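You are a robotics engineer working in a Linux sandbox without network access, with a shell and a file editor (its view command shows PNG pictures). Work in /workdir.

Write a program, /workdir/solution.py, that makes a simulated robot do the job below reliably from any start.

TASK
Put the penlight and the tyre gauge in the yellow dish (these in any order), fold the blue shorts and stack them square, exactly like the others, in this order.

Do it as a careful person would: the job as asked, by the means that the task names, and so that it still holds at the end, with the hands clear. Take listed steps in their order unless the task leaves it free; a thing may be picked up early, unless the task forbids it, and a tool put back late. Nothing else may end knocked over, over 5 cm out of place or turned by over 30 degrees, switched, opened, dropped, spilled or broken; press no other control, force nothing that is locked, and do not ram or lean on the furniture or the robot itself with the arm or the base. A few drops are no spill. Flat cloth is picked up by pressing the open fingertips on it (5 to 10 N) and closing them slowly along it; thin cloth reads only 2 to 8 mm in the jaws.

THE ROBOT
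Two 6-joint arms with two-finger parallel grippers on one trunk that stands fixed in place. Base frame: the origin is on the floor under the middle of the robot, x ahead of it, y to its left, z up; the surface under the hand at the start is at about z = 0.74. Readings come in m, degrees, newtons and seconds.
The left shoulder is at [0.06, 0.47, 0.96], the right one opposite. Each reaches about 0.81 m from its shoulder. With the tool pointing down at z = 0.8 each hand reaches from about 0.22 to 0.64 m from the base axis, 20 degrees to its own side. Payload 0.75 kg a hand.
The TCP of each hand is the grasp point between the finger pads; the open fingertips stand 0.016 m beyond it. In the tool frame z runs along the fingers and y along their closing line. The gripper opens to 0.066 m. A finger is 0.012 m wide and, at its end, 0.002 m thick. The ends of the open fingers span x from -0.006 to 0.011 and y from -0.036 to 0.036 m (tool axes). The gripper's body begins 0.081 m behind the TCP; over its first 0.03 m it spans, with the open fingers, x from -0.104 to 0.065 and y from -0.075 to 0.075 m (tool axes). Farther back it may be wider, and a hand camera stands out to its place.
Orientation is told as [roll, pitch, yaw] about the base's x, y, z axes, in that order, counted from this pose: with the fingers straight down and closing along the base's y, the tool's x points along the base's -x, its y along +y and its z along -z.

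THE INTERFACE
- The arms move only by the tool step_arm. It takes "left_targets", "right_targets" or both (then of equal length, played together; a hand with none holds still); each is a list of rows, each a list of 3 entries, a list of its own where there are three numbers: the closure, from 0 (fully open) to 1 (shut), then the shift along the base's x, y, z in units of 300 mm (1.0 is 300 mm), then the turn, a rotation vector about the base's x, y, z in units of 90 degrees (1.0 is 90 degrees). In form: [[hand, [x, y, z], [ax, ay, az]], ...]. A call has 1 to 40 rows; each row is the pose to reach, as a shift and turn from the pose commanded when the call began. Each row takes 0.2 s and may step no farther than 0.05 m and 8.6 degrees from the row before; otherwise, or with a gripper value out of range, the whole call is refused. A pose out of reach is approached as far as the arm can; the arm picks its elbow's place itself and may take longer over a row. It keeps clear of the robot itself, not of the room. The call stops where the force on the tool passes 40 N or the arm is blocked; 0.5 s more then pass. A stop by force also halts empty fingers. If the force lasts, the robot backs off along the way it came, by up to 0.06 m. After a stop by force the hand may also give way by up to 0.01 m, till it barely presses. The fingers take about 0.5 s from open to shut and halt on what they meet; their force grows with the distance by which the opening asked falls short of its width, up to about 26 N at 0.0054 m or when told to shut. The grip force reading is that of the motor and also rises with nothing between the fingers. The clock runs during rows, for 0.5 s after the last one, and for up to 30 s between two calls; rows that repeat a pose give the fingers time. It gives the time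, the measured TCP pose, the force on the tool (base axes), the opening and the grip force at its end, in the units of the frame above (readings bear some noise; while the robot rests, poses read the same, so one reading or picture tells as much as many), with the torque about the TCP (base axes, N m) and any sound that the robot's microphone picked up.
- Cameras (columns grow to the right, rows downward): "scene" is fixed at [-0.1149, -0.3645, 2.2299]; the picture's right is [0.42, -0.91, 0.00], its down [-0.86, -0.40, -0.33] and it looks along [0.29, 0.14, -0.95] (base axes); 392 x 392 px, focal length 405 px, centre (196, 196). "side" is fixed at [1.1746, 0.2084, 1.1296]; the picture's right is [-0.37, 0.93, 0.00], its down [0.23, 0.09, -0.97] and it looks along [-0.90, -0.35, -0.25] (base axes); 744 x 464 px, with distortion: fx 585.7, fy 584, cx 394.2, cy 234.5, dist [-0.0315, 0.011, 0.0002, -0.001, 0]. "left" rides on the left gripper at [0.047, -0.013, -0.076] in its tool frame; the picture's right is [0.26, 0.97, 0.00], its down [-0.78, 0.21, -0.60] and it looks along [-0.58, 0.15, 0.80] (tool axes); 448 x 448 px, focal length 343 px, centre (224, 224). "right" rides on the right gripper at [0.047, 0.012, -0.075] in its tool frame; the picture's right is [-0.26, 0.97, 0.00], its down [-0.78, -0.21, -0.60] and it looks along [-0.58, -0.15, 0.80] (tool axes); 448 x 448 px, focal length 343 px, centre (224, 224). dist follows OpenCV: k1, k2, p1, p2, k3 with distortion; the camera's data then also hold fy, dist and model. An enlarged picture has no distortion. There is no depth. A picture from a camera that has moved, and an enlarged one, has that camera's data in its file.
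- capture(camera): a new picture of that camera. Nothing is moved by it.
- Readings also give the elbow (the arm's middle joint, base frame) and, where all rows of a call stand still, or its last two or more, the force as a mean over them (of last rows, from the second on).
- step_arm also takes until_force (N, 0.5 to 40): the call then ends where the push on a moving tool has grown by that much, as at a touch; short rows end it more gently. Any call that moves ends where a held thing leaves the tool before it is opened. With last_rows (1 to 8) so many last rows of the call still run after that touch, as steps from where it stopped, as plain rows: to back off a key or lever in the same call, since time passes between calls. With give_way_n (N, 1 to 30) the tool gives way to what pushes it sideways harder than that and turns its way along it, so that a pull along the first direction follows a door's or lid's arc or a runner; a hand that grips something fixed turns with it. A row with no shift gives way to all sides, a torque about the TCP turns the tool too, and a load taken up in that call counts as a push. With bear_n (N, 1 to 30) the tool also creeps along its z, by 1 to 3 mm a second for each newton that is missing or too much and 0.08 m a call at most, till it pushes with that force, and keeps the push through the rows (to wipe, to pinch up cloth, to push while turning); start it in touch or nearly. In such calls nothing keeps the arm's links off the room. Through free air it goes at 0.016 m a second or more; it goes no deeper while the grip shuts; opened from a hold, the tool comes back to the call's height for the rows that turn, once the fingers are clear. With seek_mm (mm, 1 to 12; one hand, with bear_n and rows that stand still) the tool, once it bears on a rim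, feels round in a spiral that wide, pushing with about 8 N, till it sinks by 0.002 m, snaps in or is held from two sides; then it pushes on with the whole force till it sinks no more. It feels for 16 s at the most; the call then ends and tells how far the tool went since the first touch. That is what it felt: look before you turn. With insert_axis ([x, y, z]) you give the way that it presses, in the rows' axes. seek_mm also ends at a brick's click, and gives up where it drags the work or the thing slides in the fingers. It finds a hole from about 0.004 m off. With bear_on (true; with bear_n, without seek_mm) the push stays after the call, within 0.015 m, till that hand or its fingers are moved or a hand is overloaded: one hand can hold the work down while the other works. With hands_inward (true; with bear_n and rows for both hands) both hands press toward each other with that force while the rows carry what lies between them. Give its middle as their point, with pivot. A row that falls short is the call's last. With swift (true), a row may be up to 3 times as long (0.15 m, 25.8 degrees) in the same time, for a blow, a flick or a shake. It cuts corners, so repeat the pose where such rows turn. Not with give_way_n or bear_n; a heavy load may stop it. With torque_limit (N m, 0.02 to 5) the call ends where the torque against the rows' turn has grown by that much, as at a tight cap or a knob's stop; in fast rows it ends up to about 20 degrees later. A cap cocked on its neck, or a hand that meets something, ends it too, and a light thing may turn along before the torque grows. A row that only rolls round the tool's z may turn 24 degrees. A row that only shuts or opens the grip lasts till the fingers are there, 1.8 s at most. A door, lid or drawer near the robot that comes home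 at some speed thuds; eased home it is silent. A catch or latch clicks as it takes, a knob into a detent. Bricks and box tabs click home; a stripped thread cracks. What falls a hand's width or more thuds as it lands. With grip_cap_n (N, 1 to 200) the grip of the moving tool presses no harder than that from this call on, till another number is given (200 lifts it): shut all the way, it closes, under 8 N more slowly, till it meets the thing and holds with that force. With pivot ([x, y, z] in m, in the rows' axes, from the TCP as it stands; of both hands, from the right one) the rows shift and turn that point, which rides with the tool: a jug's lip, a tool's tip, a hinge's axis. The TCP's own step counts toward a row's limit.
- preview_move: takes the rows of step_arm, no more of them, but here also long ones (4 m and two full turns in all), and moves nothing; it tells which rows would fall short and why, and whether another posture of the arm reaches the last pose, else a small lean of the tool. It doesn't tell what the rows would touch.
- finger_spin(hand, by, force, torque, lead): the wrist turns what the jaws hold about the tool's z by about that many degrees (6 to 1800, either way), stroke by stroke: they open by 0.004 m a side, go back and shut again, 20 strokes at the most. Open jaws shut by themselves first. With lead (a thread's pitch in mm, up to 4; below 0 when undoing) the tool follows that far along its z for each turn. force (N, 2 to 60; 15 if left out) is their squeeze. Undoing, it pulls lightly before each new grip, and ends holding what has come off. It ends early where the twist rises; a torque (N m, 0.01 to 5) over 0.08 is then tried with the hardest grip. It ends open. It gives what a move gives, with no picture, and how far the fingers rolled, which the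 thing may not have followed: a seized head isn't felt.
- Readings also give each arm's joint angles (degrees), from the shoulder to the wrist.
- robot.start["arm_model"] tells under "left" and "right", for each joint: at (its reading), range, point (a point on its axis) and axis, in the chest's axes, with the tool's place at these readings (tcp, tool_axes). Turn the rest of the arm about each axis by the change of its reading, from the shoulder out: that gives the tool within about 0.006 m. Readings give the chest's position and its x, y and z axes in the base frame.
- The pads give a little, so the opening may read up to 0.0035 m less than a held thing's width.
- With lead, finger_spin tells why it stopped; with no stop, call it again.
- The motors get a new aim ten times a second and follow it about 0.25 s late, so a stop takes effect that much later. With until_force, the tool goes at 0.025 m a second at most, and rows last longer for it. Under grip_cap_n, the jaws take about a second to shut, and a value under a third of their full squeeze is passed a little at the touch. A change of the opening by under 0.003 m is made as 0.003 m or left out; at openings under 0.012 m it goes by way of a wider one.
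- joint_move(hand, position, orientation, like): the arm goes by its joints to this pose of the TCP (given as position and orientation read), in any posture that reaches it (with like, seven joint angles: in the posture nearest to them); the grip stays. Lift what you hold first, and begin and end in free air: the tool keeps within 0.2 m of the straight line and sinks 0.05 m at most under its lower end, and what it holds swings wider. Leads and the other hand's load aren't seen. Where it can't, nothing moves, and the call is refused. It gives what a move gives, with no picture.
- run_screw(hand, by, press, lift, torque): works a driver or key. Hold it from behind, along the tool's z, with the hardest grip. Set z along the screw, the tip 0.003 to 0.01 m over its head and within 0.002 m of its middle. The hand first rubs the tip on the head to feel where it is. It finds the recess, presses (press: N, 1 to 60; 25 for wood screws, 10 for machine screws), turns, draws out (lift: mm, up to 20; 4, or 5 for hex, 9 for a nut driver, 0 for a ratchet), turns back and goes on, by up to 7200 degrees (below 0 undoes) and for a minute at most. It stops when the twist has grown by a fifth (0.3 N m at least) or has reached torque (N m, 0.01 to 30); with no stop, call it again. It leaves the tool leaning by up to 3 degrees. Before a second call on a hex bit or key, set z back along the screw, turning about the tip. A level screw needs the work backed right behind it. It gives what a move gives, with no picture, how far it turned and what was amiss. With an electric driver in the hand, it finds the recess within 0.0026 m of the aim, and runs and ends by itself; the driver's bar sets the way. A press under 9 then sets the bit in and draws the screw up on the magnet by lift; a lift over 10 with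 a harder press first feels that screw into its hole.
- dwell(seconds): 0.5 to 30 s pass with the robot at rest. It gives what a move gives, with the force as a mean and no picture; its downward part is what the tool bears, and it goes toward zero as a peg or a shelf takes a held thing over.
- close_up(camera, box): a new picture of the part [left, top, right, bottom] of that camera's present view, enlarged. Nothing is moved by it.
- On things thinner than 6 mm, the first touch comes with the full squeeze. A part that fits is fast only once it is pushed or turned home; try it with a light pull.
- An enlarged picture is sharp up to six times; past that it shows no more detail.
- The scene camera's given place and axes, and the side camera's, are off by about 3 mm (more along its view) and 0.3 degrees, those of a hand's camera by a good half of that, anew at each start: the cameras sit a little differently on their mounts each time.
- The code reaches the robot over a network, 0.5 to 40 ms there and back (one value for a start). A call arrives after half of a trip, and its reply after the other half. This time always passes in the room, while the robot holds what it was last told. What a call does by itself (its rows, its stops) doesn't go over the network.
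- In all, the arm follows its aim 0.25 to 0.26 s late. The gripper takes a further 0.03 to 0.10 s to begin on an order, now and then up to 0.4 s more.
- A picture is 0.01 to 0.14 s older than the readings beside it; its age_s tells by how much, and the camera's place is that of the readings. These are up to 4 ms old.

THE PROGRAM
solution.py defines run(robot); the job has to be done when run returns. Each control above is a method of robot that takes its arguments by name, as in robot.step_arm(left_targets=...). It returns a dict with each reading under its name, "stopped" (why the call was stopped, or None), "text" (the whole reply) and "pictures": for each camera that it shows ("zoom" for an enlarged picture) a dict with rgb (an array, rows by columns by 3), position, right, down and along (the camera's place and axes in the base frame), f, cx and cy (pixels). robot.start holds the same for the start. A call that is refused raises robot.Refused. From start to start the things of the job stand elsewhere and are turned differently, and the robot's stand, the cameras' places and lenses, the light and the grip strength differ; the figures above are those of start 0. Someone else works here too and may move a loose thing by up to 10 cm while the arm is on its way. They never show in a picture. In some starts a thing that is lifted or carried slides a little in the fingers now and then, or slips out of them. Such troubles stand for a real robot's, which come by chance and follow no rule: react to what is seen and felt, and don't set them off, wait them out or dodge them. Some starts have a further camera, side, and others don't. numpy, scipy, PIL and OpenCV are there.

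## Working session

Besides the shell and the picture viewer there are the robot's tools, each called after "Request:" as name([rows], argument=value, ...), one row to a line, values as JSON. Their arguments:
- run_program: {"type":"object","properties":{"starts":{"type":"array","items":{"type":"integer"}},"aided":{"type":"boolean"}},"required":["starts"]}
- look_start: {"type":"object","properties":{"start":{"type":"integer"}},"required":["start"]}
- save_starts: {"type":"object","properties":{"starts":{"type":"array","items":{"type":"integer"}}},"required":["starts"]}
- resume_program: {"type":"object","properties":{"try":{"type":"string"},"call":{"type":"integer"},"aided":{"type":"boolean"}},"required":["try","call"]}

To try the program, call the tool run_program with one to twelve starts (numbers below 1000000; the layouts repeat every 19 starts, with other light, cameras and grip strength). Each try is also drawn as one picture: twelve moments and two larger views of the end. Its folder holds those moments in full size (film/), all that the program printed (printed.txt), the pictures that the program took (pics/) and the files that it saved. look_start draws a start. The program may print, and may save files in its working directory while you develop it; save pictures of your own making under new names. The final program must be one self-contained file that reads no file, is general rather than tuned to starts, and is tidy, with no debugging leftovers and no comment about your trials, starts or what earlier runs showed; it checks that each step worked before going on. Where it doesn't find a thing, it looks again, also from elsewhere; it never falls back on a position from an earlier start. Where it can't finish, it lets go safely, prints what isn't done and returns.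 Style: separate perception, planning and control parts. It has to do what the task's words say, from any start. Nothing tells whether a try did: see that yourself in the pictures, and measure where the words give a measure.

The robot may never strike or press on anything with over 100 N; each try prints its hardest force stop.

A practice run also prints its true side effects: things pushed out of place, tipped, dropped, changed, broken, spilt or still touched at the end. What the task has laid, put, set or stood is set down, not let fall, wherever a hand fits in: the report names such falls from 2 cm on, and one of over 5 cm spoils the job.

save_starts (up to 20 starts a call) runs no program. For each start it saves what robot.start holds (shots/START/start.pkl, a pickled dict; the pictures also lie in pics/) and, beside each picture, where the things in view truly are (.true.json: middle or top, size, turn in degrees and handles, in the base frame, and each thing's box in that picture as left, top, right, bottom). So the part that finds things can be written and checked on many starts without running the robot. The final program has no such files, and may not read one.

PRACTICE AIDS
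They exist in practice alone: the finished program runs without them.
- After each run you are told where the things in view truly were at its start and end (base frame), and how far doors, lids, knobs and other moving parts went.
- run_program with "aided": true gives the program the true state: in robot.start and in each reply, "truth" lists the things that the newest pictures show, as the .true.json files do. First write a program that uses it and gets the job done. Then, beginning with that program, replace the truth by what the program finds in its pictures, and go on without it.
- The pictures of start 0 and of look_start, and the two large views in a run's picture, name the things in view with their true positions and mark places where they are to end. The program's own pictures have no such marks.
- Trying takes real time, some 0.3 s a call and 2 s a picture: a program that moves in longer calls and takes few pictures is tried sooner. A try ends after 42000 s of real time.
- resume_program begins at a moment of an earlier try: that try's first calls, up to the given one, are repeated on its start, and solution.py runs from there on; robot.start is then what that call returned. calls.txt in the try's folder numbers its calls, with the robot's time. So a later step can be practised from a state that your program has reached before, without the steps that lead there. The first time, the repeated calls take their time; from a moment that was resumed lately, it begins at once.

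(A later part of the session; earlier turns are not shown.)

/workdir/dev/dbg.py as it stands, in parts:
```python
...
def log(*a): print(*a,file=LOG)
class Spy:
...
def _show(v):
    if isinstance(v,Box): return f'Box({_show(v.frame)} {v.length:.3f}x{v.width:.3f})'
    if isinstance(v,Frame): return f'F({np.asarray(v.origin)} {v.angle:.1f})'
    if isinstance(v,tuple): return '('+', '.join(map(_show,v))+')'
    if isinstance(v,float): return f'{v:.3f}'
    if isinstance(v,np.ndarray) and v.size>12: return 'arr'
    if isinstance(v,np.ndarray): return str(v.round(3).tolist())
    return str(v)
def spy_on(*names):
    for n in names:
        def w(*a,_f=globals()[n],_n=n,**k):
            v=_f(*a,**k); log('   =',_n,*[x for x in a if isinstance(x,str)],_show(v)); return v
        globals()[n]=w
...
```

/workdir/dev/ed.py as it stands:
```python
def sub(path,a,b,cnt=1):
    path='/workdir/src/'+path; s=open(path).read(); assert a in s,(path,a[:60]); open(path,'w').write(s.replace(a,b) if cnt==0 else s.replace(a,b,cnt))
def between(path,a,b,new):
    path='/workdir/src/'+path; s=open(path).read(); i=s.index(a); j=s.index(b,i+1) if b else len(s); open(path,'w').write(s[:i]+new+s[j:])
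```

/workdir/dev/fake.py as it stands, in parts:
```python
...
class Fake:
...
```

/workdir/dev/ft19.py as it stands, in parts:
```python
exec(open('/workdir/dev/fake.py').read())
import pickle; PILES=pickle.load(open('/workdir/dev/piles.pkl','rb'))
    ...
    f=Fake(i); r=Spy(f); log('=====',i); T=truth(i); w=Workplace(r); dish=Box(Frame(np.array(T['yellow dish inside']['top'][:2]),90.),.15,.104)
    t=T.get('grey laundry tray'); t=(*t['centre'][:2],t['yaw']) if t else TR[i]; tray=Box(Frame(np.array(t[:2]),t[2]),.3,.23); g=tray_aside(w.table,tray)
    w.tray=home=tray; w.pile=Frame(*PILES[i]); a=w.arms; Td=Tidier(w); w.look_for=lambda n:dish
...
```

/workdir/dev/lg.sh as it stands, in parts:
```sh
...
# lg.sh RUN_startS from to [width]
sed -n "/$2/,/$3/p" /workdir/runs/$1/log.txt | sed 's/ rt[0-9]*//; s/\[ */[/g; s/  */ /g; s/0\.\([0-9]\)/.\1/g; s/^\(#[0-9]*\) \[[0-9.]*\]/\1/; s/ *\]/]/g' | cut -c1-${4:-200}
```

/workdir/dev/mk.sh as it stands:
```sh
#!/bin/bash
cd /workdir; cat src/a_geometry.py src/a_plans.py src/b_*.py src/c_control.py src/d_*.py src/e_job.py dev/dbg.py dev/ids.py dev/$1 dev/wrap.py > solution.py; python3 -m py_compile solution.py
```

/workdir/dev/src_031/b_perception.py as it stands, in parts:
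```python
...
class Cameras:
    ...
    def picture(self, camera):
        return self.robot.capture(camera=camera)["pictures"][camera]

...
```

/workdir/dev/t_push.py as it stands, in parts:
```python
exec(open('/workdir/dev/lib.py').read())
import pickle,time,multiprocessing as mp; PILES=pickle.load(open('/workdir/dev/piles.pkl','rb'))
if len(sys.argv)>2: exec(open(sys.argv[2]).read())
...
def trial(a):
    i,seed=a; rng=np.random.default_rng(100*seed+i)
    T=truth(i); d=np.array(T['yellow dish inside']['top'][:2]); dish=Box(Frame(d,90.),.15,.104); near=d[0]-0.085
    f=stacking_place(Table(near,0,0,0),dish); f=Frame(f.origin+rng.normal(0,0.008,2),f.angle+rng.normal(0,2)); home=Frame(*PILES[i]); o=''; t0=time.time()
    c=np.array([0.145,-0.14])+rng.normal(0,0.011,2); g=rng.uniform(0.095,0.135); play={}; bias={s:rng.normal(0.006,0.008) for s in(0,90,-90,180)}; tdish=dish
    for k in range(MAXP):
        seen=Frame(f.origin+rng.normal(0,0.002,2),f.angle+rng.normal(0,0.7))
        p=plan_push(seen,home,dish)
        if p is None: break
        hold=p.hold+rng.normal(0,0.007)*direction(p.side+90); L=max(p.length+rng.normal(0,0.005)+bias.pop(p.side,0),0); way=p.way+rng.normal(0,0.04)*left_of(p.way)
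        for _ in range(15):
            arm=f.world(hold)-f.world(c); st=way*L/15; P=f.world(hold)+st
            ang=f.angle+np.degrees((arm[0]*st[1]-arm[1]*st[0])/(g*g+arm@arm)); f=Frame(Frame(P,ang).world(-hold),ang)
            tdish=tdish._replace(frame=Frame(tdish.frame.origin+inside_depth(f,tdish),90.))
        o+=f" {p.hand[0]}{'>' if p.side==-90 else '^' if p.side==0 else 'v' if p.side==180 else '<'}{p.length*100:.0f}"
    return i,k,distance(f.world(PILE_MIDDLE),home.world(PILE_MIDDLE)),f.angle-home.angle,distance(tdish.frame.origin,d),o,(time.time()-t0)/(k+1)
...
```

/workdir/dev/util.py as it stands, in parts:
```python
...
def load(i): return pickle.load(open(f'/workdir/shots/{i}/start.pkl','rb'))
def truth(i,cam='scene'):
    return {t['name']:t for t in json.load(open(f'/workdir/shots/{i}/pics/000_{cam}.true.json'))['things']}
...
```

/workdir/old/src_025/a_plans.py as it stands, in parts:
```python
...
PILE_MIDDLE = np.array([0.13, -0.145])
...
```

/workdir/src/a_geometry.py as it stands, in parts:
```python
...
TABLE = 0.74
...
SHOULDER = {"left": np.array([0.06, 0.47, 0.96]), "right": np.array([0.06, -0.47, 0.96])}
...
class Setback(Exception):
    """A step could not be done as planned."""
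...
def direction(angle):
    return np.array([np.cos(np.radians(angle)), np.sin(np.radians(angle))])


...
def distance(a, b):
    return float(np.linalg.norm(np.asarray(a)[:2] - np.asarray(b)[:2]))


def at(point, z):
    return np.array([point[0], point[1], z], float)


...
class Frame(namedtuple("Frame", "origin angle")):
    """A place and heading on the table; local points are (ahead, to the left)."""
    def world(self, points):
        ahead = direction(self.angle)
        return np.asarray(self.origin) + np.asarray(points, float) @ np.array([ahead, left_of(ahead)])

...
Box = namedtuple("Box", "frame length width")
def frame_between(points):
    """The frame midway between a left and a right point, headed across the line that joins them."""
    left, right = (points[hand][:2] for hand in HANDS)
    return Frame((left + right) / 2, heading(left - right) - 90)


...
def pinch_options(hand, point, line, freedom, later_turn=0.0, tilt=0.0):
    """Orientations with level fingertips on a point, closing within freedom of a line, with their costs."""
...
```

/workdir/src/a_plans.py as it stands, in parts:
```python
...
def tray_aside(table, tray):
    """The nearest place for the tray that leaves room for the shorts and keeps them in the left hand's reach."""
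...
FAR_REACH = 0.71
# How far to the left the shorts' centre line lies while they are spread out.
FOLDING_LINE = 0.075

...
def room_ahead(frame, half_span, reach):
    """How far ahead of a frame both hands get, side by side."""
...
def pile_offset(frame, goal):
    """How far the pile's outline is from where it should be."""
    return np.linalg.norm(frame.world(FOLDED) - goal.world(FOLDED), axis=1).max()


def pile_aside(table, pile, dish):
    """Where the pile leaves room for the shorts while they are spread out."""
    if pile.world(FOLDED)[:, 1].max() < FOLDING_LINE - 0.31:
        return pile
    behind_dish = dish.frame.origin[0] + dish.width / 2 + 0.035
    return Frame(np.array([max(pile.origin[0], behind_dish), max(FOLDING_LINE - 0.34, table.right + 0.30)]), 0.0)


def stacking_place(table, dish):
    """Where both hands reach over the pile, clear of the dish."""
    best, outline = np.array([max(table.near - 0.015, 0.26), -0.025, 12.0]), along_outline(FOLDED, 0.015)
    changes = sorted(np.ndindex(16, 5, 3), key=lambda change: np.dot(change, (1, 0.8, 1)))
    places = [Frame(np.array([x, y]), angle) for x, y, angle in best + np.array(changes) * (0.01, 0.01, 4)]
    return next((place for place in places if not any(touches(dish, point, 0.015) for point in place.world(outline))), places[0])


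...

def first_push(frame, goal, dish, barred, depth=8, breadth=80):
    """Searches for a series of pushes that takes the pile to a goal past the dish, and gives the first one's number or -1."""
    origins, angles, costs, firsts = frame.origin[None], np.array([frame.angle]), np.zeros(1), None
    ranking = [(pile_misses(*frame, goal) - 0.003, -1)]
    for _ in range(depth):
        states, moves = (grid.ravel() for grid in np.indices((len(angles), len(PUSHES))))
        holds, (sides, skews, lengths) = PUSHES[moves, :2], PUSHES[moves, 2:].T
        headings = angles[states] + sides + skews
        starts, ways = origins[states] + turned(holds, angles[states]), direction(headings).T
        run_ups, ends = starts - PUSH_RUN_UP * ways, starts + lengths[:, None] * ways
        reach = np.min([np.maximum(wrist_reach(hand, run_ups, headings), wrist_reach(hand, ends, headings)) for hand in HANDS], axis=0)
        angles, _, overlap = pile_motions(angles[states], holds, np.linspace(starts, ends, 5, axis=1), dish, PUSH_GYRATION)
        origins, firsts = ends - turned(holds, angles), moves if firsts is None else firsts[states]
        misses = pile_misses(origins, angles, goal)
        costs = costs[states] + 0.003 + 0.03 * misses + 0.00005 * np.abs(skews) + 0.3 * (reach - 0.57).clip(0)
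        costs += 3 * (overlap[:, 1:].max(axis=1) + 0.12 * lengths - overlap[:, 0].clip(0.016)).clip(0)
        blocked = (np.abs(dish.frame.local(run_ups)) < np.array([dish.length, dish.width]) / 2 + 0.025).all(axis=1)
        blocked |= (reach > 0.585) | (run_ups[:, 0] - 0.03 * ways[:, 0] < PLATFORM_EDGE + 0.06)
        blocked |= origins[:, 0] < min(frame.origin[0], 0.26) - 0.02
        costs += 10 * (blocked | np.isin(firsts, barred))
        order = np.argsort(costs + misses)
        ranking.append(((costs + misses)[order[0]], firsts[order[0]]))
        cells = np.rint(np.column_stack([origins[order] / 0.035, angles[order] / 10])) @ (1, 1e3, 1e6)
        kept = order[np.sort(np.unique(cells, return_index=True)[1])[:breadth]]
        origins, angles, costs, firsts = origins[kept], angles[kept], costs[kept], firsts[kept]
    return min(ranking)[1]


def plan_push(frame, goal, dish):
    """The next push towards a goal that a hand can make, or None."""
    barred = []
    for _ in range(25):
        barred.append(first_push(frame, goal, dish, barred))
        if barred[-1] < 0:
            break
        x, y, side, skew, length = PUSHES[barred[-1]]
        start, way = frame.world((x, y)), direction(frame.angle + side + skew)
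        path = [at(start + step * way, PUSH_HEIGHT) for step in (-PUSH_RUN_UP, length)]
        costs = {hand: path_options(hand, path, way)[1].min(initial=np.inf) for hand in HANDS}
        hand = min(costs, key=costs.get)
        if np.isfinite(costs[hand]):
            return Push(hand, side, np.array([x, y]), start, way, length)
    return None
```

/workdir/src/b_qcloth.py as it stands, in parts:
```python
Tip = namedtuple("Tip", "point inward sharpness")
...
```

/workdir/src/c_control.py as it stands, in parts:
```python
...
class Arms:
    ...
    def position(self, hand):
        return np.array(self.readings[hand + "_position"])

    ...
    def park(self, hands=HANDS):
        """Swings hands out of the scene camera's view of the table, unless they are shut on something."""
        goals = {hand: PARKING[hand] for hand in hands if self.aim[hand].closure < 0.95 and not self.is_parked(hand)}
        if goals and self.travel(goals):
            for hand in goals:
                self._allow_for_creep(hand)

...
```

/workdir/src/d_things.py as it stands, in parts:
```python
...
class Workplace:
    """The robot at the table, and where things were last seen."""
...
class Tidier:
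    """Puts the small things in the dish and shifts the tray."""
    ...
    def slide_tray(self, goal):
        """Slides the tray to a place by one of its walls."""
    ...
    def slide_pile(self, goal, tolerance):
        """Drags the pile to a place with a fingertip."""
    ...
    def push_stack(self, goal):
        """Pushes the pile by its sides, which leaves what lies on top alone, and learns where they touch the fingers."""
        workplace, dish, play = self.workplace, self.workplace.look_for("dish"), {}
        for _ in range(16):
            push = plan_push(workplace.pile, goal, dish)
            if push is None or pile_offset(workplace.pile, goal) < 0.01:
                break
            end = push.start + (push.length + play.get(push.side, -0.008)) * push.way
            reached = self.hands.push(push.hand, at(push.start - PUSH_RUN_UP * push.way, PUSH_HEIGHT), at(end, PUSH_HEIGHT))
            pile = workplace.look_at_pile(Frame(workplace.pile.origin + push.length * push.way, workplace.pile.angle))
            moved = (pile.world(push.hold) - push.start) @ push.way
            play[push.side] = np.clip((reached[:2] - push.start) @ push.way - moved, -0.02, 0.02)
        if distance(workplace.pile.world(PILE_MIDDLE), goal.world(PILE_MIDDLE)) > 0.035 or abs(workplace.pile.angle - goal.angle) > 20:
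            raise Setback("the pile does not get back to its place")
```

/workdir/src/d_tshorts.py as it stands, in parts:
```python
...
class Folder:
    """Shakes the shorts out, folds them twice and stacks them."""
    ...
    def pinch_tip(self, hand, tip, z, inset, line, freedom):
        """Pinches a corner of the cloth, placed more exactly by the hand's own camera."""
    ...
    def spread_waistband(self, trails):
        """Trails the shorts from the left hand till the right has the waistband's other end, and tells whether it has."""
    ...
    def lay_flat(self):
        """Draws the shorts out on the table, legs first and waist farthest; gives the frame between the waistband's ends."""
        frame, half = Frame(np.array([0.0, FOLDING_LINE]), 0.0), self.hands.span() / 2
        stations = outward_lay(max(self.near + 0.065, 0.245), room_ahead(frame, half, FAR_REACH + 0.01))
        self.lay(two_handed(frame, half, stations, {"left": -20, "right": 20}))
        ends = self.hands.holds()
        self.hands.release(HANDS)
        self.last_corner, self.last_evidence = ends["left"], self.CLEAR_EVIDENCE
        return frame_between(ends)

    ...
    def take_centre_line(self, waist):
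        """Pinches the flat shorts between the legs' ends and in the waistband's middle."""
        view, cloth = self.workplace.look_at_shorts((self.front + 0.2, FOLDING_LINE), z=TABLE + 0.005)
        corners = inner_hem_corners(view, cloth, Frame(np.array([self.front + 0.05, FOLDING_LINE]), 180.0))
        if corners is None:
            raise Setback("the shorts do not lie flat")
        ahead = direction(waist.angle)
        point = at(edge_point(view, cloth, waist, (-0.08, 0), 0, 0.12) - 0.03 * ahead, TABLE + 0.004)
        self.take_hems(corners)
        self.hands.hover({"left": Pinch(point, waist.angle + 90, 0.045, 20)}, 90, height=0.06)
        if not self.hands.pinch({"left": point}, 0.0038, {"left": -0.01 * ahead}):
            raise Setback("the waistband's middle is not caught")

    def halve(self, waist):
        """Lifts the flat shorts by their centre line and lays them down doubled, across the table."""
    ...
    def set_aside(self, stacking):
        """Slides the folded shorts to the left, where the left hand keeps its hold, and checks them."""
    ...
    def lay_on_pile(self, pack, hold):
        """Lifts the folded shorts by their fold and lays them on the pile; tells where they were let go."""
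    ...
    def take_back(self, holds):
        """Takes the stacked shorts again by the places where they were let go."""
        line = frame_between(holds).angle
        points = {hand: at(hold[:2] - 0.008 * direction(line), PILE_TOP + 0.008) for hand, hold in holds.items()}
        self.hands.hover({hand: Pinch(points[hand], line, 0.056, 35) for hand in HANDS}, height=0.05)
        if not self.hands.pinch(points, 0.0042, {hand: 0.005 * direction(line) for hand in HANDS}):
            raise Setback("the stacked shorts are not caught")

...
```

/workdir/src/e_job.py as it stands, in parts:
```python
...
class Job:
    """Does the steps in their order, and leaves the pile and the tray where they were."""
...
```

```bash
cd /workdir; cat > /tmp/e.py <<'EOF'
exec(open('/workdir/dev/ed.py').read())
sub('a_plans.py','''    """The next push towards a goal that a hand can make, or None."""
    barred = []
''','''    """The next push towards a goal that a hand can make, or None if there is none or no need of one."""
    if lies_near(frame, goal, 0.02, 11):
        return None
    barred = []
''')
sub('a_plans.py','''def pile_aside(''','''def lies_near(frame, goal, gap, turn):
    return distance(frame.world(PILE_MIDDLE), goal.world(PILE_MIDDLE)) < gap and abs(frame.angle - goal.angle) < turn


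def pile_aside(''')
sub('d_things.py','if push is None or pile_offset(workplace.pile, goal) < 0.01:','if push is None:')
sub('d_things.py','if distance(workplace.pile.world(PILE_MIDDLE), goal.world(PILE_MIDDLE)) > 0.035 or abs(workplace.pile.angle - goal.angle) > 20:','if not lies_near(workplace.pile, goal, 0.04, 25):')
EOF
python3 /tmp/e.py; cat > /tmp/o1.py <<'EOF'
import inspect
_s=open('/workdir/src/a_plans.py').read(); _s=_s[_s.index('def first_push'):_s.index('def plan_push')]
_s=_s.replace("costs = costs[states] + 0.003 + 0.03 * misses","costs = costs[states] + 0.003 + 0.03 * misses + 0.06 * (lengths - 0.6 * misses - 0.04).clip(0) + 0.0001 * np.abs(angles - before)").replace("        angles, _, overlap =","        before = angles[states]\n        angles, _, overlap =")
exec(_s)
EOF
time OMP_NUM_THREADS=1 python3 dev/t_push.py 4 | cut -c1-130;  OMP_NUM_THREADS=1 python3 dev/t_push.py 4 /tmp/o1.py | cut -c1-130
```

```text
0 n [5, 10, 6, 4] gap [6, 30, 5, 13] ang [0, -2, 0, 1] dish [0, 0, 0, 0]  r>15 r>15 r>15 r>15 r>6 r<10 r>4 r>6 r<2 r>2
1 n [2, 2, 2, 4] gap [10, 16, 9, 9] ang [-1, 10, -1, 1] dish [0, 0, 0, 0]  l>10 r>15
2 n [6, 6, 4, 4] gap [6, 4, 15, 16] ang [-2, -1, 1, -2] dish [0, 0, 0, 0]  r^10 l>10 r>10 r>15
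3 n [5, 4, 5, 3] gap [7, 14, 8, 1] ang [3, 0, 0, -2] dish [0, 0, 0, 0]  r>15 r>15 r>15 r>2
4 n [6, 5, 5, 7] gap [6, 15, 13, 16] ang [2, 0, -1, 9] dish [0, 0, 0, 0]  r^10 r>15 r>15 r>6 r>10 r<2 r>2
5 n [4, 2, 2, 1] gap [18, 10, 12, 6] ang [0, 0, 0, -3] dish [0, 0, 0, 0]  r<6 l>15 r>15 r<6
6 n [3, 6, 6, 4] gap [14, 22, 6, 11] ang [1, 7, 0, -1] dish [0, 0, 0, 0]  l>15 r>15 r>15 r^2 r<10 r>10
7 n [4, 6, 4, 6] gap [5, 12, 4, 13] ang [4, -5, 1, 0] dish [0, 0, 0, 0]  r>15 r>15 r>15 r>6 r>6 r<4
8 n [5, 6, 6, 4] gap [16, 17, 14, 0] ang [2, -1, 18, 3] dish [2, 0, 0, 0]  r^6 l>6 r>15 r>15 r^4 r<4
9 n [6, 2, 4, 3] gap [10, 11, 15, 4] ang [8, 7, 7, 8] dish [0, 0, 0, 2]  l>6 r>15 r>4 r<6
10 n [7, 3, 6, 5] gap [3, 14, 19, 4] ang [6, 1, 2, 4] dish [0, 0, 0, 0]  r>15 r>15 r>15 r>10 r<4 r>4
11 n [5, 4, 4, 5] gap [7, 12, 16, 7] ang [1, -1, 10, 5] dish [0, 0, 0, 0]  r>15 r>15 r>10 r>6
12 n [3, 4, 3, 3] gap [8, 5, 7, 13] ang [4, 0, 2, 2] dish [0, 0, 0, 0]  l>15 r>15 r^4
13 n [4, 6, 4, 5] gap [13, 2, 4, 9] ang [7, 2, 29, 14] dish [0, 0, 0, 0]  r^6 l>6 r>15 r^6
14 n [5, 4, 3, 6] gap [16, 7, 7, 8] ang [0, 1, 0, -1] dish [0, 0, 0, 0]  r>15 r^10 r>15 r>6 r<2
15 n [4, 4, 4, 4] gap [10, 14, 10, 6] ang [-2, 7, 0, 6] dish [0, 0, 0, 0]  r^10 r>15 r>15 r>6
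16 n [5, 4, 4, 4] gap [5, 13, 5, 13] ang [-1, -4, 0, 2] dish [0, 0, 0, 0]  r>15 r>15 r>10 r>6
17 n [6, 3, 4, 4] gap [4, 5, 9, 8] ang [1, 9, 2, 2] dish [0, 0, 0, 0]  r>15 r>15 r>15 r<6
18 n [5, 7, 7, 5] gap [15, 16, 12, 19] ang [-2, -2, 0, 0] dish [0, 0, 0, 0]  r>15 r>15 r>15 r>15 r>4
mean n 4.5 bad 1 of 76 t 0.69
0 n [5, 4, 5, 4] gap [15, 12, 2, 3] ang [-1, 6, -3, 0] dish [0, 0, 0, 0]  r>15 r>15 r>15 r>10 r^6
1 n [2, 4, 3, 5] gap [10, 20, 10, 5] ang [-1, 4, 3, 2] dish [0, 0, 0, 0]  l>10 r>15 r<10 r>6
2 n [6, 6, 7, 4] gap [11, 21, 19, 8] ang [0, -1, -1, 0] dish [0, 0, 0, 0]  r^10 l>10 r>15 r>10 r>4 r<4
3 n [4, 4, 5, 4] gap [8, 5, 3, 11] ang [1, -1, 0, 0] dish [0, 0, 0, 0]  r>15 r>15 r>10 r>6
4 n [6, 5, 6, 4] gap [6, 15, 10, 10] ang [2, 0, 3, 6] dish [0, 0, 0, 0]  r^10 r>15 r>15 r>10 r^4
5 n [4, 2, 2, 1] gap [6, 10, 1, 6] ang [-2, 0, 3, -3] dish [0, 0, 0, 0]  l>15 r>4
6 n [3, 4, 3, 4] gap [14, 9, 13, 13] ang [7, 3, -2, -5] dish [0, 0, 0, 0]  r>15 r>15 r>10
7 n [5, 15, 4, 4] gap [11, 44, 4, 16] ang [0, 5, 1, -2] dish [0, 0, 0, 0]  r>15 r>15 r>15 r>10 r<15 r>15 r>15 r>15 r<15 r>4 r>4 r<
8 n [5, 6, 6, 4] gap [16, 17, 14, 0] ang [2, -1, 18, 3] dish [2, 0, 0, 0]  r^6 l>6 r>15 r>15 r^4 r<4
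9 n [6, 2, 4, 3] gap [10, 11, 15, 4] ang [8, 7, 7, 8] dish [0, 0, 0, 2]  l>6 r>15 r>4 r<6
10 n [5, 3, 4, 5] gap [2, 14, 4, 4] ang [0, 1, 4, 4] dish [0, 0, 0, 0]  r>15 r>15 r>15
11 n [5, 5, 4, 4] gap [7, 2, 4, 11] ang [1, 1, 6, 2] dish [0, 0, 0, 0]  r>15 r>15 r>10 r>6
12 n [4, 4, 3, 3] gap [9, 5, 7, 9] ang [4, 0, 2, 1] dish [0, 0, 0, 0]  r>15 r>15 r^4
13 n [4, 6, 4, 6] gap [13, 2, 4, 2] ang [7, 2, 29, 0] dish [0, 0, 0, 0]  r^6 l>6 r>15 r^6
14 n [7, 4, 4, 4] gap [9, 7, 3, 5] ang [-2, 1, 1, -1] dish [2, 0, 0, 0]  r>15 r^6 r>15 r>6 r>4 r<4 r>4
15 n [4, 4, 4, 5] gap [6, 14, 10, 3] ang [0, 7, 0, 2] dish [0, 0, 0, 0]  r^10 r>15 r>15 r>6
16 n [4, 4, 4, 4] gap [7, 13, 5, 13] ang [0, -4, 0, 2] dish [0, 0, 0, 0]  r>15 r>15 r>10 r>6
17 n [3, 6, 4, 3] gap [22, 19, 9, 9] ang [2, 3, 2, 1] dish [0, 0, 0, 0]  r>15 r>15 r>6
18 n [5, 7, 7, 5] gap [5, 17, 12, 8] ang [0, 1, 0, 2] dish [0, 0, 0, 0]  l>15 r>15 r^15 r>15 r>10 r^6 r>4
mean n 4.5 bad 2 of 76 t 0.7
real	1m19.903s
user	2m21.622s
sys	0m12.573s
```

```bash
cd /workdir; cat > dev/e22.py <<'EOF'
spy_on('tip_near','inner_hem_corners','measure_strip','cross_fold','measure_pack','measure_stack','plan_drag','plan_push','likeliest_waist_end','stacking_place','waistband_evidence')
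def mark(cls,name,before=None,after=None):
    f=getattr(cls,name)
    def w(s,*a,**k):
        if before: log('STAGE',before)
        v=f(s,*a,**k)
        if after: log('STAGE',after)
        return v
    setattr(cls,name,w)
mark(Job,'fold_and_stack','room'); mark(Folder,'take_waistband','corner','hung'); mark(Folder,'take_corner_from_table','table'); mark(Folder,'take_centre_line','flat','line')
mark(Folder,'halve',None,'halved'); mark(Folder,'check_pack','packed'); mark(Folder,'lay_on_pile','fetched','stacked'); mark(Job,'return_pile','push','pushed')
mark(Folder,'take_off_pile','off'); mark(Folder,'take_back','back'); mark(Folder,'put_down','down'); mark(Job,'check_dish','end')
_att=Job.attempt
def attempt(s,step):
    def st():
        try: step()
        except (ValueError,IndexError):
            import traceback; log(traceback.format_exc()); raise
    v=_att(s,st)
    if v: log('SETBACK',v)
    return v
Job.attempt=attempt
_lo=Folder.lies_square
def lo(s):
    v=_lo(s)
    if 'side' in s.arms.robot.start['pictures']: s.cameras.picture('side')
    return v
Folder.lies_square=lo
_lp=Workplace.look_at_pile
def lp(s,*a):
    v=_lp(s,*a); log('   = pile',_show(v)); return v
Workplace.look_at_pile=lp
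Job.PATIENCE=750
_fs=Workplace.find_shorts
def fs(s):
    if s.arms.readings['clock']>1000: raise Setback('dev cap')
    return _fs(s)
Workplace.find_shorts=fs
main=run
EOF
cat > dev/ft22.py <<'EOF'
exec(open('/workdir/dev/fake.py').read())
import pickle; PILES=pickle.load(open('/workdir/dev/piles.pkl','rb'))
TR={2:(.665,.421,-2),4:(.6,.48,8),8:(.64,.48,0),13:(.645,.47,-6)}
for i in (map(int,sys.argv[1:]) if sys.argv[1:] else range(19)):
    f=Fake(i); r=Spy(f); log('=====',i); T=truth(i); w=Workplace(r); dish=Box(Frame(np.array(T['yellow dish inside']['top'][:2]),90.),.15,.104)
    t=T.get('grey laundry tray'); t=(*t['centre'][:2],t['yaw']) if t else TR[i]; tray=Box(Frame(np.array(t[:2]),t[2]),.3,.23); g=tray_aside(w.table,tray)
    w.tray=home=tray; w.pile=Frame(*PILES[i]); a=w.arms; Td=Tidier(w); w.look_for=lambda n:dish
    def las(*x,**k): a.park(); return None,None
    w.look_at_shorts=las
    seq=iter([tray,tray._replace(frame=g)]); w.look_at_tray=lambda:next(seq); tray=tray._replace(frame=g)
    def lp(goal=None): a.park(); w.pile=goal or w.pile
    w.look_at_pile=lp; tip_near=lambda v,p:Tip(p,None,1); line=FOLDING_LINE; pa=pile_aside(w.table,w.pile,dish); E=[]
    def go(name,fn):
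        log('STAGE',name)
        try: return fn()
        except Exception as ex:
            import traceback; E.append(name+':'+repr(ex)+str([l.name for l in traceback.extract_tb(ex.__traceback__)][2:5]))
    go('room',lambda:(Td.slide_tray(g),Td.slide_pile(pa,0.03))); F=Folder(w)
    go('corner',lambda:F.pinch_tip('left',Tip(tray.frame.world((-0.05,0.105)),np.array([0,-1.]),1),0.747,0.026,t[2]+90,10))
    F.second_corner=lambda:Tip(a.position('left')[:2]+(0.115,-0.075),direction(160),1); w.hands.stretch=lambda l,p=0:{0.38:0.335,0.45:0.41,0.26:0.205}.get(l)
    go('spread',lambda:F.spread_waistband(3)); sp=w.hands.span; w.hands.span=lambda:0.33; waist=go('flat',F.lay_flat); w.hands.span=sp
    gaps=iter([.06,.06,.04,.01,.01,.01])
    def ih(v,c,g): x=next(gaps)/2; return np.array([(F.front+.015,line-.028-x),(F.front+.015,line-.028+x)])
    inner_hem_corners=ih
    class V:
        def coloured(s,c): return None
    w.cameras.hand_view=lambda *x,**k:V()
    edge_point=lambda v,c,fr,*x:fr.world((0.02,0))
    go('halve',lambda:F.halve(waist))
    x0=max(F.near+0.035,0.275)-0.03
    measure_strip=lambda v,c:(Frame(np.array([x0,0.235]),-90.),0.); strip_edge=lambda v,c,s,al,side:0. if side<0 else 0.245+0.1*(al-0.16)
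    def cp(aside,hold):
        a.park(); fr=Frame(aside.world((0.105,-0.02)),aside.angle); return Box(fr,.28,.305),hold[:2]+(-0.012,0)
    F.check_pack=cp; S=stacking_place(w.table,dish)
    go('across',F.fold_across); x=go('aside',lambda:F.set_aside(S)); go('fetch',lambda:Td.slide_pile(S,0.02))
    if x: H=go('stack',lambda:F.lay_on_pile(*x))
    a.park(); go('back',lambda:F.take_back(H)); x=go('aside',lambda:F.set_aside(S)); H=go('stack',lambda:F.lay_on_pile(*x)); a.park()
    def nf(): a.park(); raise Setback('x')
    w.find_shorts=nf
    go('off',F.take_off_pile); go('down',F.put_down); a.park()
    go('rpinch',lambda:F.pinch_tip('right',Tip(np.array([.45,-.15]),np.array([0,1.]),1),0.744,0.017,55,40)); go('rdown',F.put_down); a.park()
    seq=iter([tray,home]); go('tray',lambda:Td.slide_tray(home.frame)); a.park()
    print(i,round(f.t),np.array(w.table).round(2),waist.origin.round(2),S,(pa.origin-PILES[i][0]).round(2),'room',round(room_ahead(frame_between(H),0.1,0.745),2),E,flush=True)
EOF
dev/mk.sh e22.py; time python3 dev/ft22.py 2>&1 | cut -c1-330; grep -B1 "BAD" /tmp/fk/log.txt | grep -v "^--" | paste - - | sed 's/#[0-9]* \[[^]]*\] //; s/|.*>>//' | sort | uniq -c | sort -rn | head -30
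```

```text
0 309 [ 0.24  0.47 -0.93  0.26] [0.68 0.08] Frame(origin=array([ 0.26 , -0.025]), angle=np.float64(12.0)) [0. 0.] room 0.37 ["halve:Setback('the left hand does not reach [0.67 0.08 0.76]')['w', 'halve', 'w']"]
1 317 [ 0.19  0.82 -0.6   0.26] [0.68 0.08] Frame(origin=array([ 0.26 , -0.015]), angle=np.float64(20.0)) [ 0.   -0.17] room 0.36 ["halve:Setback('the left hand does not reach [0.67 0.08 0.76]')['w', 'halve', 'w']"]
2 305 [ 0.33  0.77 -0.56  0.36] [0.68 0.08] Frame(origin=array([ 0.318, -0.005]), angle=np.float64(12.0)) [ 0.   -0.03] room 0.32 ["halve:Setback('the left hand does not reach [0.67 0.08 0.76]')['w', 'halve', 'w']"]
3 311 [ 0.18  0.6  -0.82  0.26] [0.68 0.08] Frame(origin=array([ 0.26 , -0.025]), angle=np.float64(12.0)) [0. 0.] room 0.36 ["halve:Setback('the left hand does not reach [0.67 0.08 0.76]')['w', 'halve', 'w']"]
4 304 [ 0.28  0.71 -0.72  0.31] [0.68 0.08] Frame(origin=array([ 0.27 , -0.025]), angle=np.float64(12.0)) [0. 0.] room 0.36 ["halve:Setback('the left hand does not reach [0.67 0.08 0.76]')['w', 'halve', 'w']"]
5 315 [ 0.18  0.72 -0.68  0.26] [0.68 0.08] Frame(origin=array([ 0.26 , -0.025]), angle=np.float64(12.0)) [ 0.04 -0.04] room 0.36 ["halve:Setback('the left hand does not reach [0.67 0.08 0.76]')['w', 'halve', 'w']"]
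6 311 [ 0.19  0.59 -0.82  0.26] [0.68 0.08] Frame(origin=array([ 0.26 , -0.025]), angle=np.float64(12.0)) [0. 0.] room 0.36 ["halve:Setback('the left hand does not reach [0.67 0.08 0.76]')['w', 'halve', 'w']"]
7 309 [ 0.28  0.62 -0.82  0.31] [0.68 0.08] Frame(origin=array([ 0.266, -0.025]), angle=np.float64(12.0)) [0. 0.] room 0.36 ["halve:Setback('the left hand does not reach [0.67 0.08 0.76]')['w', 'halve', 'w']"]
8 317 [ 0.34  0.76 -0.66  0.36] [0.68 0.08] Frame(origin=array([ 0.322, -0.005]), angle=np.float64(12.0)) [ 0.   -0.06] room 0.32 ["halve:Setback('the left hand does not reach [0.67 0.08 0.76]')['w', 'halve', 'w']"]
9 316 [ 0.18  0.7  -0.72  0.26] [0.68 0.08] Frame(origin=array([ 0.26 , -0.025]), angle=np.float64(12.0)) [ 0.   -0.12] room 0.36 ["halve:Setback('the left hand does not reach [0.67 0.08 0.76]')['w', 'halve', 'w']"]
10 310 [ 0.26  0.61 -0.83  0.29] [0.68 0.08] Frame(origin=array([ 0.26 , -0.025]), angle=np.float64(12.0)) [0. 0.] room 0.37 ["halve:Setback('the left hand does not reach [0.67 0.08 0.76]')['w', 'halve', 'w']"]
11 311 [ 0.18  0.55 -0.86  0.26] [0.68 0.08] Frame(origin=array([ 0.26 , -0.025]), angle=np.float64(12.0)) [0. 0.] room 0.36 ["halve:Setback('the left hand does not reach [0.67 0.08 0.76]')['w', 'halve', 'w']"]
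12 321 [ 0.23  0.66 -0.77  0.26] [0.68 0.08] Frame(origin=array([ 0.26 , -0.025]), angle=np.float64(12.0)) [ 0. -0.] room 0.37 ["halve:Setback('the left hand does not reach [0.67 0.08 0.76]')['w', 'halve', 'w']"]
13 320 [ 0.33  0.76 -0.66  0.35] [0.68 0.08] Frame(origin=array([ 0.314, -0.005]), angle=np.float64(12.0)) [ 0.   -0.15] room 0.32 ["halve:Setback('the left hand does not reach [0.67 0.08 0.76]')['w', 'halve', 'w']"]
14 312 [ 0.23  0.56 -0.86  0.26] [0.68 0.08] Frame(origin=array([ 0.26 , -0.025]), angle=np.float64(12.0)) [0. 0.] room 0.37 ["halve:Setback('the left hand does not reach [0.67 0.08 0.76]')['w', 'halve', 'w']"]
15 302 [ 0.28  0.72 -0.71  0.31] [0.68 0.08] Frame(origin=array([ 0.27 , -0.025]), angle=np.float64(12.0)) [0. 0.] room 0.36 ["halve:Setback('the left hand does not reach [0.67 0.08 0.76]')['w', 'halve', 'w']"]
16 308 [ 0.25  0.66 -0.77  0.27] [0.68 0.08] Frame(origin=array([ 0.26 , -0.025]), angle=np.float64(12.0)) [0. 0.] room 0.37 ["halve:Setback('the left hand does not reach [0.67 0.08 0.76]')['w', 'halve', 'w']"]
17 312 [ 0.23  0.56 -0.81  0.26] [0.68 0.08] Frame(origin=array([ 0.26 , -0.025]), angle=np.float64(12.0)) [0. 0.] room 0.37 ["halve:Setback('the left hand does not reach [0.67 0.08 0.76]')['w', 'halve', 'w']"]
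18 311 [ 0.18  0.5  -0.92  0.26] [0.68 0.08] Frame(origin=array([ 0.26 , -0.025]), angle=np.float64(12.0)) [0. 0.] room 0.36 ["halve:Setback('the left hand does not reach [0.67 0.08 0.76]')['w', 'halve', 'w']"]
     10 hover<take_cross_fold  BAD {'gap': -7}
      1 hover<take_cross_fold  BAD {'gap': -6}
      1 hover<take_cross_fold  BAD {'gap': -5}
real	1m4.268s
user	1m2.504s
sys	0m1.968s
```

```bash
cd /workdir; for s in 114 115 116 117 119 122 123 125 127 130 132; do echo "== $s"; awk '/STAGE hung/{f=1} f&&/lay<lay_flat/{l=$0} f&&/close_up scene cloth/{print l; print $0; exit}' runs/031_start$s/log.txt | sed 's/ F\[[^]]*\]//g; s/ g[0-9]*//g' | cut -c1-260; done
```

```text
== 114

#143 close_up scene cloth [[0.27, 0.154, 0.742], [0.261, -0.252, 0.752], [0.698, -0.184, 0.741], [0.692, 0.126, 0.741]] neck [0.669, -0.034, 0.742] open 0.81 top 0.774
== 115

#172 close_up scene cloth [[0.216, 0.246, 0.75], [0.255, -0.192, 0.748], [0.687, -0.113, 0.742], [0.681, 0.208, 0.742]] neck [0.654, 0.038, 0.741] open 0.81 top 0.783
== 116

#160 close_up scene cloth [[0.375, 0.261, 0.745], [0.402, -0.209, 0.743], [0.709, -0.132, 0.745], [0.693, 0.2, 0.749]] neck [0.691, 0.027, 0.742] open 0.62 top 0.8
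== 117

#145 close_up scene cloth [[0.26, 0.141, 0.752], [0.248, -0.214, 0.747], [0.703, -0.204, 0.759], [0.679, 0.116, 0.741]] neck [0.667, -0.05, 0.741] open 0.7 top 0.784
== 119

#163 close_up scene cloth [[0.257, 0.151, 0.757], [0.238, -0.204, 0.747], [0.693, -0.184, 0.76], [0.7, 0.157, 0.745]] neck [0.699, -0.031, 0.741] open 0.71 top 0.783
== 122

#154 close_up scene cloth [[0.397, 0.206, 0.755], [0.4, -0.206, 0.742], [0.674, -0.115, 0.743], [0.664, 0.158, 0.741]] neck [0.583, 0.009, 0.76] open 0.55 top 0.793
== 123

#197 close_up scene cloth [[0.245, 0.158, 0.746], [0.238, -0.171, 0.752], [0.702, -0.187, 0.772], [0.705, 0.146, 0.742]] neck [0.722, -0.047, 0.742] open 0.75 top 0.78
== 125

#166 close_up scene cloth [[0.269, 0.113, 0.741], [0.295, -0.236, 0.741], [0.714, -0.204, 0.764], [0.691, 0.135, 0.741]] neck [0.699, -0.049, 0.741] open 0.83 top 0.776
== 127

#188 close_up scene cloth [[0.391, 0.199, 0.751], [0.41, -0.166, 0.742], [0.679, -0.121, 0.757], [0.715, 0.175, 0.741]] neck [0.713, -0.019, 0.742] open 0.59 top 0.783
== 130

#144 close_up scene cloth [[0.264, 0.137, 0.764], [0.322, -0.24, 0.742], [0.716, -0.19, 0.747], [0.701, 0.135, 0.741]] neck [0.683, -0.031, 0.741] open 0.8 top 0.78
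== 132

#168 close_up scene cloth [[0.245, 0.167, 0.761], [0.263, -0.269, 0.742], [0.709, -0.194, 0.752], [0.69, 0.134, 0.742]] neck [0.68, -0.032, 0.741] open 0.85 top 0.779
```

```bash
cd /workdir; for s in 114 115 116 117 119 122 123 125 127 130 132; do echo "== $s"; awk '/STAGE hung/{f=1} f&&/release</{if(!p){print prev; print $0}; p=1} {prev=$0}' runs/031_start$s/log.txt | sed 's/ F\[[^]]*\]//g; s/ g[0-9]*//g' | cut -c1-200 | head -1; done; python3 - <<'EOF'
exec(open('/workdir/dev/lib.py').read())
for x in (0.62,0.64,0.65,0.66,0.67):
  for y in (0.06,0.075,0.09,0.11):
    a,c=pinch_options('left',np.array([x,y,0.744]),90,20,90); print((x,y),len(a),c.min().round() if len(a) else '-',end=' | ')
  print()
EOF
```

```text
== 114
#139 [169.7 rt836] lay<lay | l [0.685 0.122 0.778] e[-9 -6  3] o0.0027 y-21 t45 | r [ 0.689 -0.185  0.776] e[-5  4  1] o0.0041 y21 t35
== 115
#168 [207.9 rt973] lay<lay | l [0.677 0.202 0.775] e[-5 -6  0] o0.0023 y-20 t30 | r [ 0.676 -0.104  0.789] e[-6  4 14] o0.0029 y21 t45
== 116
#156 [198.5 rt984] lay<lay | l [0.685 0.176 0.778] e[-12 -16   3] o0.0036 y-22 t35 | r [ 0.69  -0.124  0.777] e[-7 10  2] o0.0025 y21 t44
== 117
#141 [171.4 rt831] lay<lay | l [0.693 0.13  0.775] e[-7 -9  0] o0.0021 y-21 t45 | r [ 0.693 -0.191  0.783] e[-7  7  8] o0.0039 y21 t35
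== 119
#159 [199.2 rt799] lay<lay | l [0.693 0.129 0.769] e[-5 -7 -6] o0.0022 y-21 t44 | r [ 0.691 -0.172  0.787] e[-7  6 12] o0.0022 y20 t39
== 122
#150 [181.8 rt791] lay<lay | l [0.687 0.173 0.771] e[-8 -7 -4] o0.0025 y-21 t35 | r [ 0.686 -0.123  0.783] e[-9  8  8] o0.0018 y21 t45
== 123
#193 [266.9 rt1811] lay<lay | l [0.699 0.145 0.77 ] e[-6 -5 -5] o0.0029 y-20 t45 | r [ 0.7   -0.179  0.785] e[-5  5 10] o0.0034 y21 t40
== 125
#162 [214.5 rt1201] lay<lay | l [0.699 0.143 0.777] e[-6 -7  2] o0.0015 y-21 t45 | r [ 0.698 -0.206  0.782] e[-6  4  7] o0.0027 y20 t35
== 127
#184 [257.0 rt1711] lay<lay | l [0.697 0.211 0.773] e[-7 -9 -2] o0.0027 y-21 t35 | r [ 0.695 -0.142  0.787] e[-9  6 12] o0.0021 y21 t45
== 130
#140 [178.8 rt1008] lay<lay | l [0.696 0.137 0.772] e[-5 -4 -3] o0.0026 y-20 t45 | r [ 0.697 -0.197  0.782] e[-4  5  7] o0.0024 y21 t35
== 132
#164 [224.3 rt1387] lay<lay | l [0.688 0.132 0.78 ] e[-11  -7   5] o0.0019 y-21 t45 | r [ 0.688 -0.194  0.78 ] e[-11   4   5] o0.0041 y20 t35
(0.62, 0.06) 6 46.0 | (0.62, 0.075) 16 39.0 | (0.62, 0.09) 25 34.0 | (0.62, 0.11) 41 26.0 | 
(0.64, 0.06) 0 - | (0.64, 0.075) 5 49.0 | (0.64, 0.09) 10 42.0 | (0.64, 0.11) 21 34.0 | 
(0.65, 0.06) 0 - | (0.65, 0.075) 1 56.0 | (0.65, 0.09) 5 48.0 | (0.65, 0.11) 12 39.0 | 
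(0.66, 0.06) 0 - | (0.66, 0.075) 0 - | (0.66, 0.09) 1 57.0 | (0.66, 0.11) 7 44.0 | 
(0.67, 0.06) 0 - | (0.67, 0.075) 0 - | (0.67, 0.09) 0 - | (0.67, 0.11) 3 50.0 | 
```

```bash
cd /workdir; cat > /tmp/e.py <<'EOF'
exec(open('/workdir/dev/ed.py').read())
sub('a_plans.py','FOLDING_LINE = 0.075','FOLDING_LINE = 0.085')
sub('d_tshorts.py','room_ahead(frame, half, FAR_REACH + 0.01))','room_ahead(frame, half, FAR_REACH + 0.005))')
sub('d_tshorts.py','''        ahead = direction(waist.angle)
        point = at(edge_point(view, cloth, waist, (-0.08, 0), 0, 0.12) - 0.03 * ahead, TABLE + 0.004)
''','''        ahead, edge = direction(waist.angle), edge_point(view, cloth, waist, (-0.08, 0), 0, 0.12)
        inset = max(0.03, 1.25 * (distance(edge, SHOULDER["left"]) - 0.7))
        point = at(edge - inset * ahead, TABLE + 0.004)
''')
sub('a_plans.py','FOLDING_LINE - 0.31:','FOLDING_LINE - 0.32:')
sub('a_plans.py','FOLDING_LINE - 0.34,','FOLDING_LINE - 0.35,')
EOF
python3 /tmp/e.py; sed -i 's/fr.world((0.02,0))/fr.world((0.005,0))/' dev/ft22.py; dev/mk.sh e22.py; time python3 dev/ft22.py 2>&1 | cut -c1-330 | sed 's/Frame(origin=array//; s/angle=np.float64//'; grep -B1 "BAD" /tmp/fk/log.txt | grep -v "^--" | paste - - | sed 's/#[0-9]* \[[^]]*\] //; s/|.*>>//' | sort | uniq -c | sort -rn | head -30
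```

```text
0 341 [ 0.24  0.47 -0.93  0.26] [0.67 0.09] ([ 0.26 , -0.025]), (12.0)) [0. 0.] room 0.37 []
1 348 [ 0.19  0.82 -0.6   0.26] [0.67 0.09] ([ 0.26 , -0.015]), (20.0)) [ 0.   -0.17] room 0.36 []
2 336 [ 0.33  0.77 -0.56  0.36] [0.67 0.09] ([ 0.318, -0.005]), (12.0)) [ 0.   -0.03] room 0.32 []
3 343 [ 0.18  0.6  -0.82  0.26] [0.67 0.09] ([ 0.26 , -0.025]), (12.0)) [0. 0.] room 0.36 []
4 336 [ 0.28  0.71 -0.72  0.31] [0.67 0.09] ([ 0.27 , -0.025]), (12.0)) [0. 0.] room 0.36 []
5 347 [ 0.18  0.72 -0.68  0.26] [0.67 0.09] ([ 0.26 , -0.025]), (12.0)) [ 0.04 -0.04] room 0.36 []
6 343 [ 0.19  0.59 -0.82  0.26] [0.67 0.09] ([ 0.26 , -0.025]), (12.0)) [0. 0.] room 0.36 []
7 341 [ 0.28  0.62 -0.82  0.31] [0.67 0.09] ([ 0.266, -0.025]), (12.0)) [0. 0.] room 0.36 []
8 349 [ 0.34  0.76 -0.66  0.36] [0.67 0.09] ([ 0.322, -0.005]), (12.0)) [ 0.   -0.06] room 0.32 []
9 347 [ 0.18  0.7  -0.72  0.26] [0.67 0.09] ([ 0.26 , -0.025]), (12.0)) [ 0.   -0.12] room 0.36 []
10 342 [ 0.26  0.61 -0.83  0.29] [0.67 0.09] ([ 0.26 , -0.025]), (12.0)) [0. 0.] room 0.37 []
11 343 [ 0.18  0.55 -0.86  0.26] [0.67 0.09] ([ 0.26 , -0.025]), (12.0)) [0. 0.] room 0.36 []
12 353 [ 0.23  0.66 -0.77  0.26] [0.67 0.09] ([ 0.26 , -0.025]), (12.0)) [ 0. -0.] room 0.37 []
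13 351 [ 0.33  0.76 -0.66  0.35] [0.67 0.09] ([ 0.314, -0.005]), (12.0)) [ 0.   -0.15] room 0.32 []
14 343 [ 0.23  0.56 -0.86  0.26] [0.67 0.09] ([ 0.26 , -0.025]), (12.0)) [0. 0.] room 0.37 []
15 334 [ 0.28  0.72 -0.71  0.31] [0.67 0.09] ([ 0.27 , -0.025]), (12.0)) [0. 0.] room 0.36 []
16 340 [ 0.25  0.66 -0.77  0.27] [0.67 0.09] ([ 0.26 , -0.025]), (12.0)) [0. 0.] room 0.37 []
17 343 [ 0.23  0.56 -0.81  0.26] [0.67 0.09] ([ 0.26 , -0.025]), (12.0)) [0. 0.] room 0.37 []
18 342 [ 0.18  0.5  -0.92  0.26] [0.67 0.09] ([ 0.26 , -0.025]), (12.0)) [0. 0.] room 0.36 []
real	1m8.406s
user	1m6.510s
sys	0m2.120s
```

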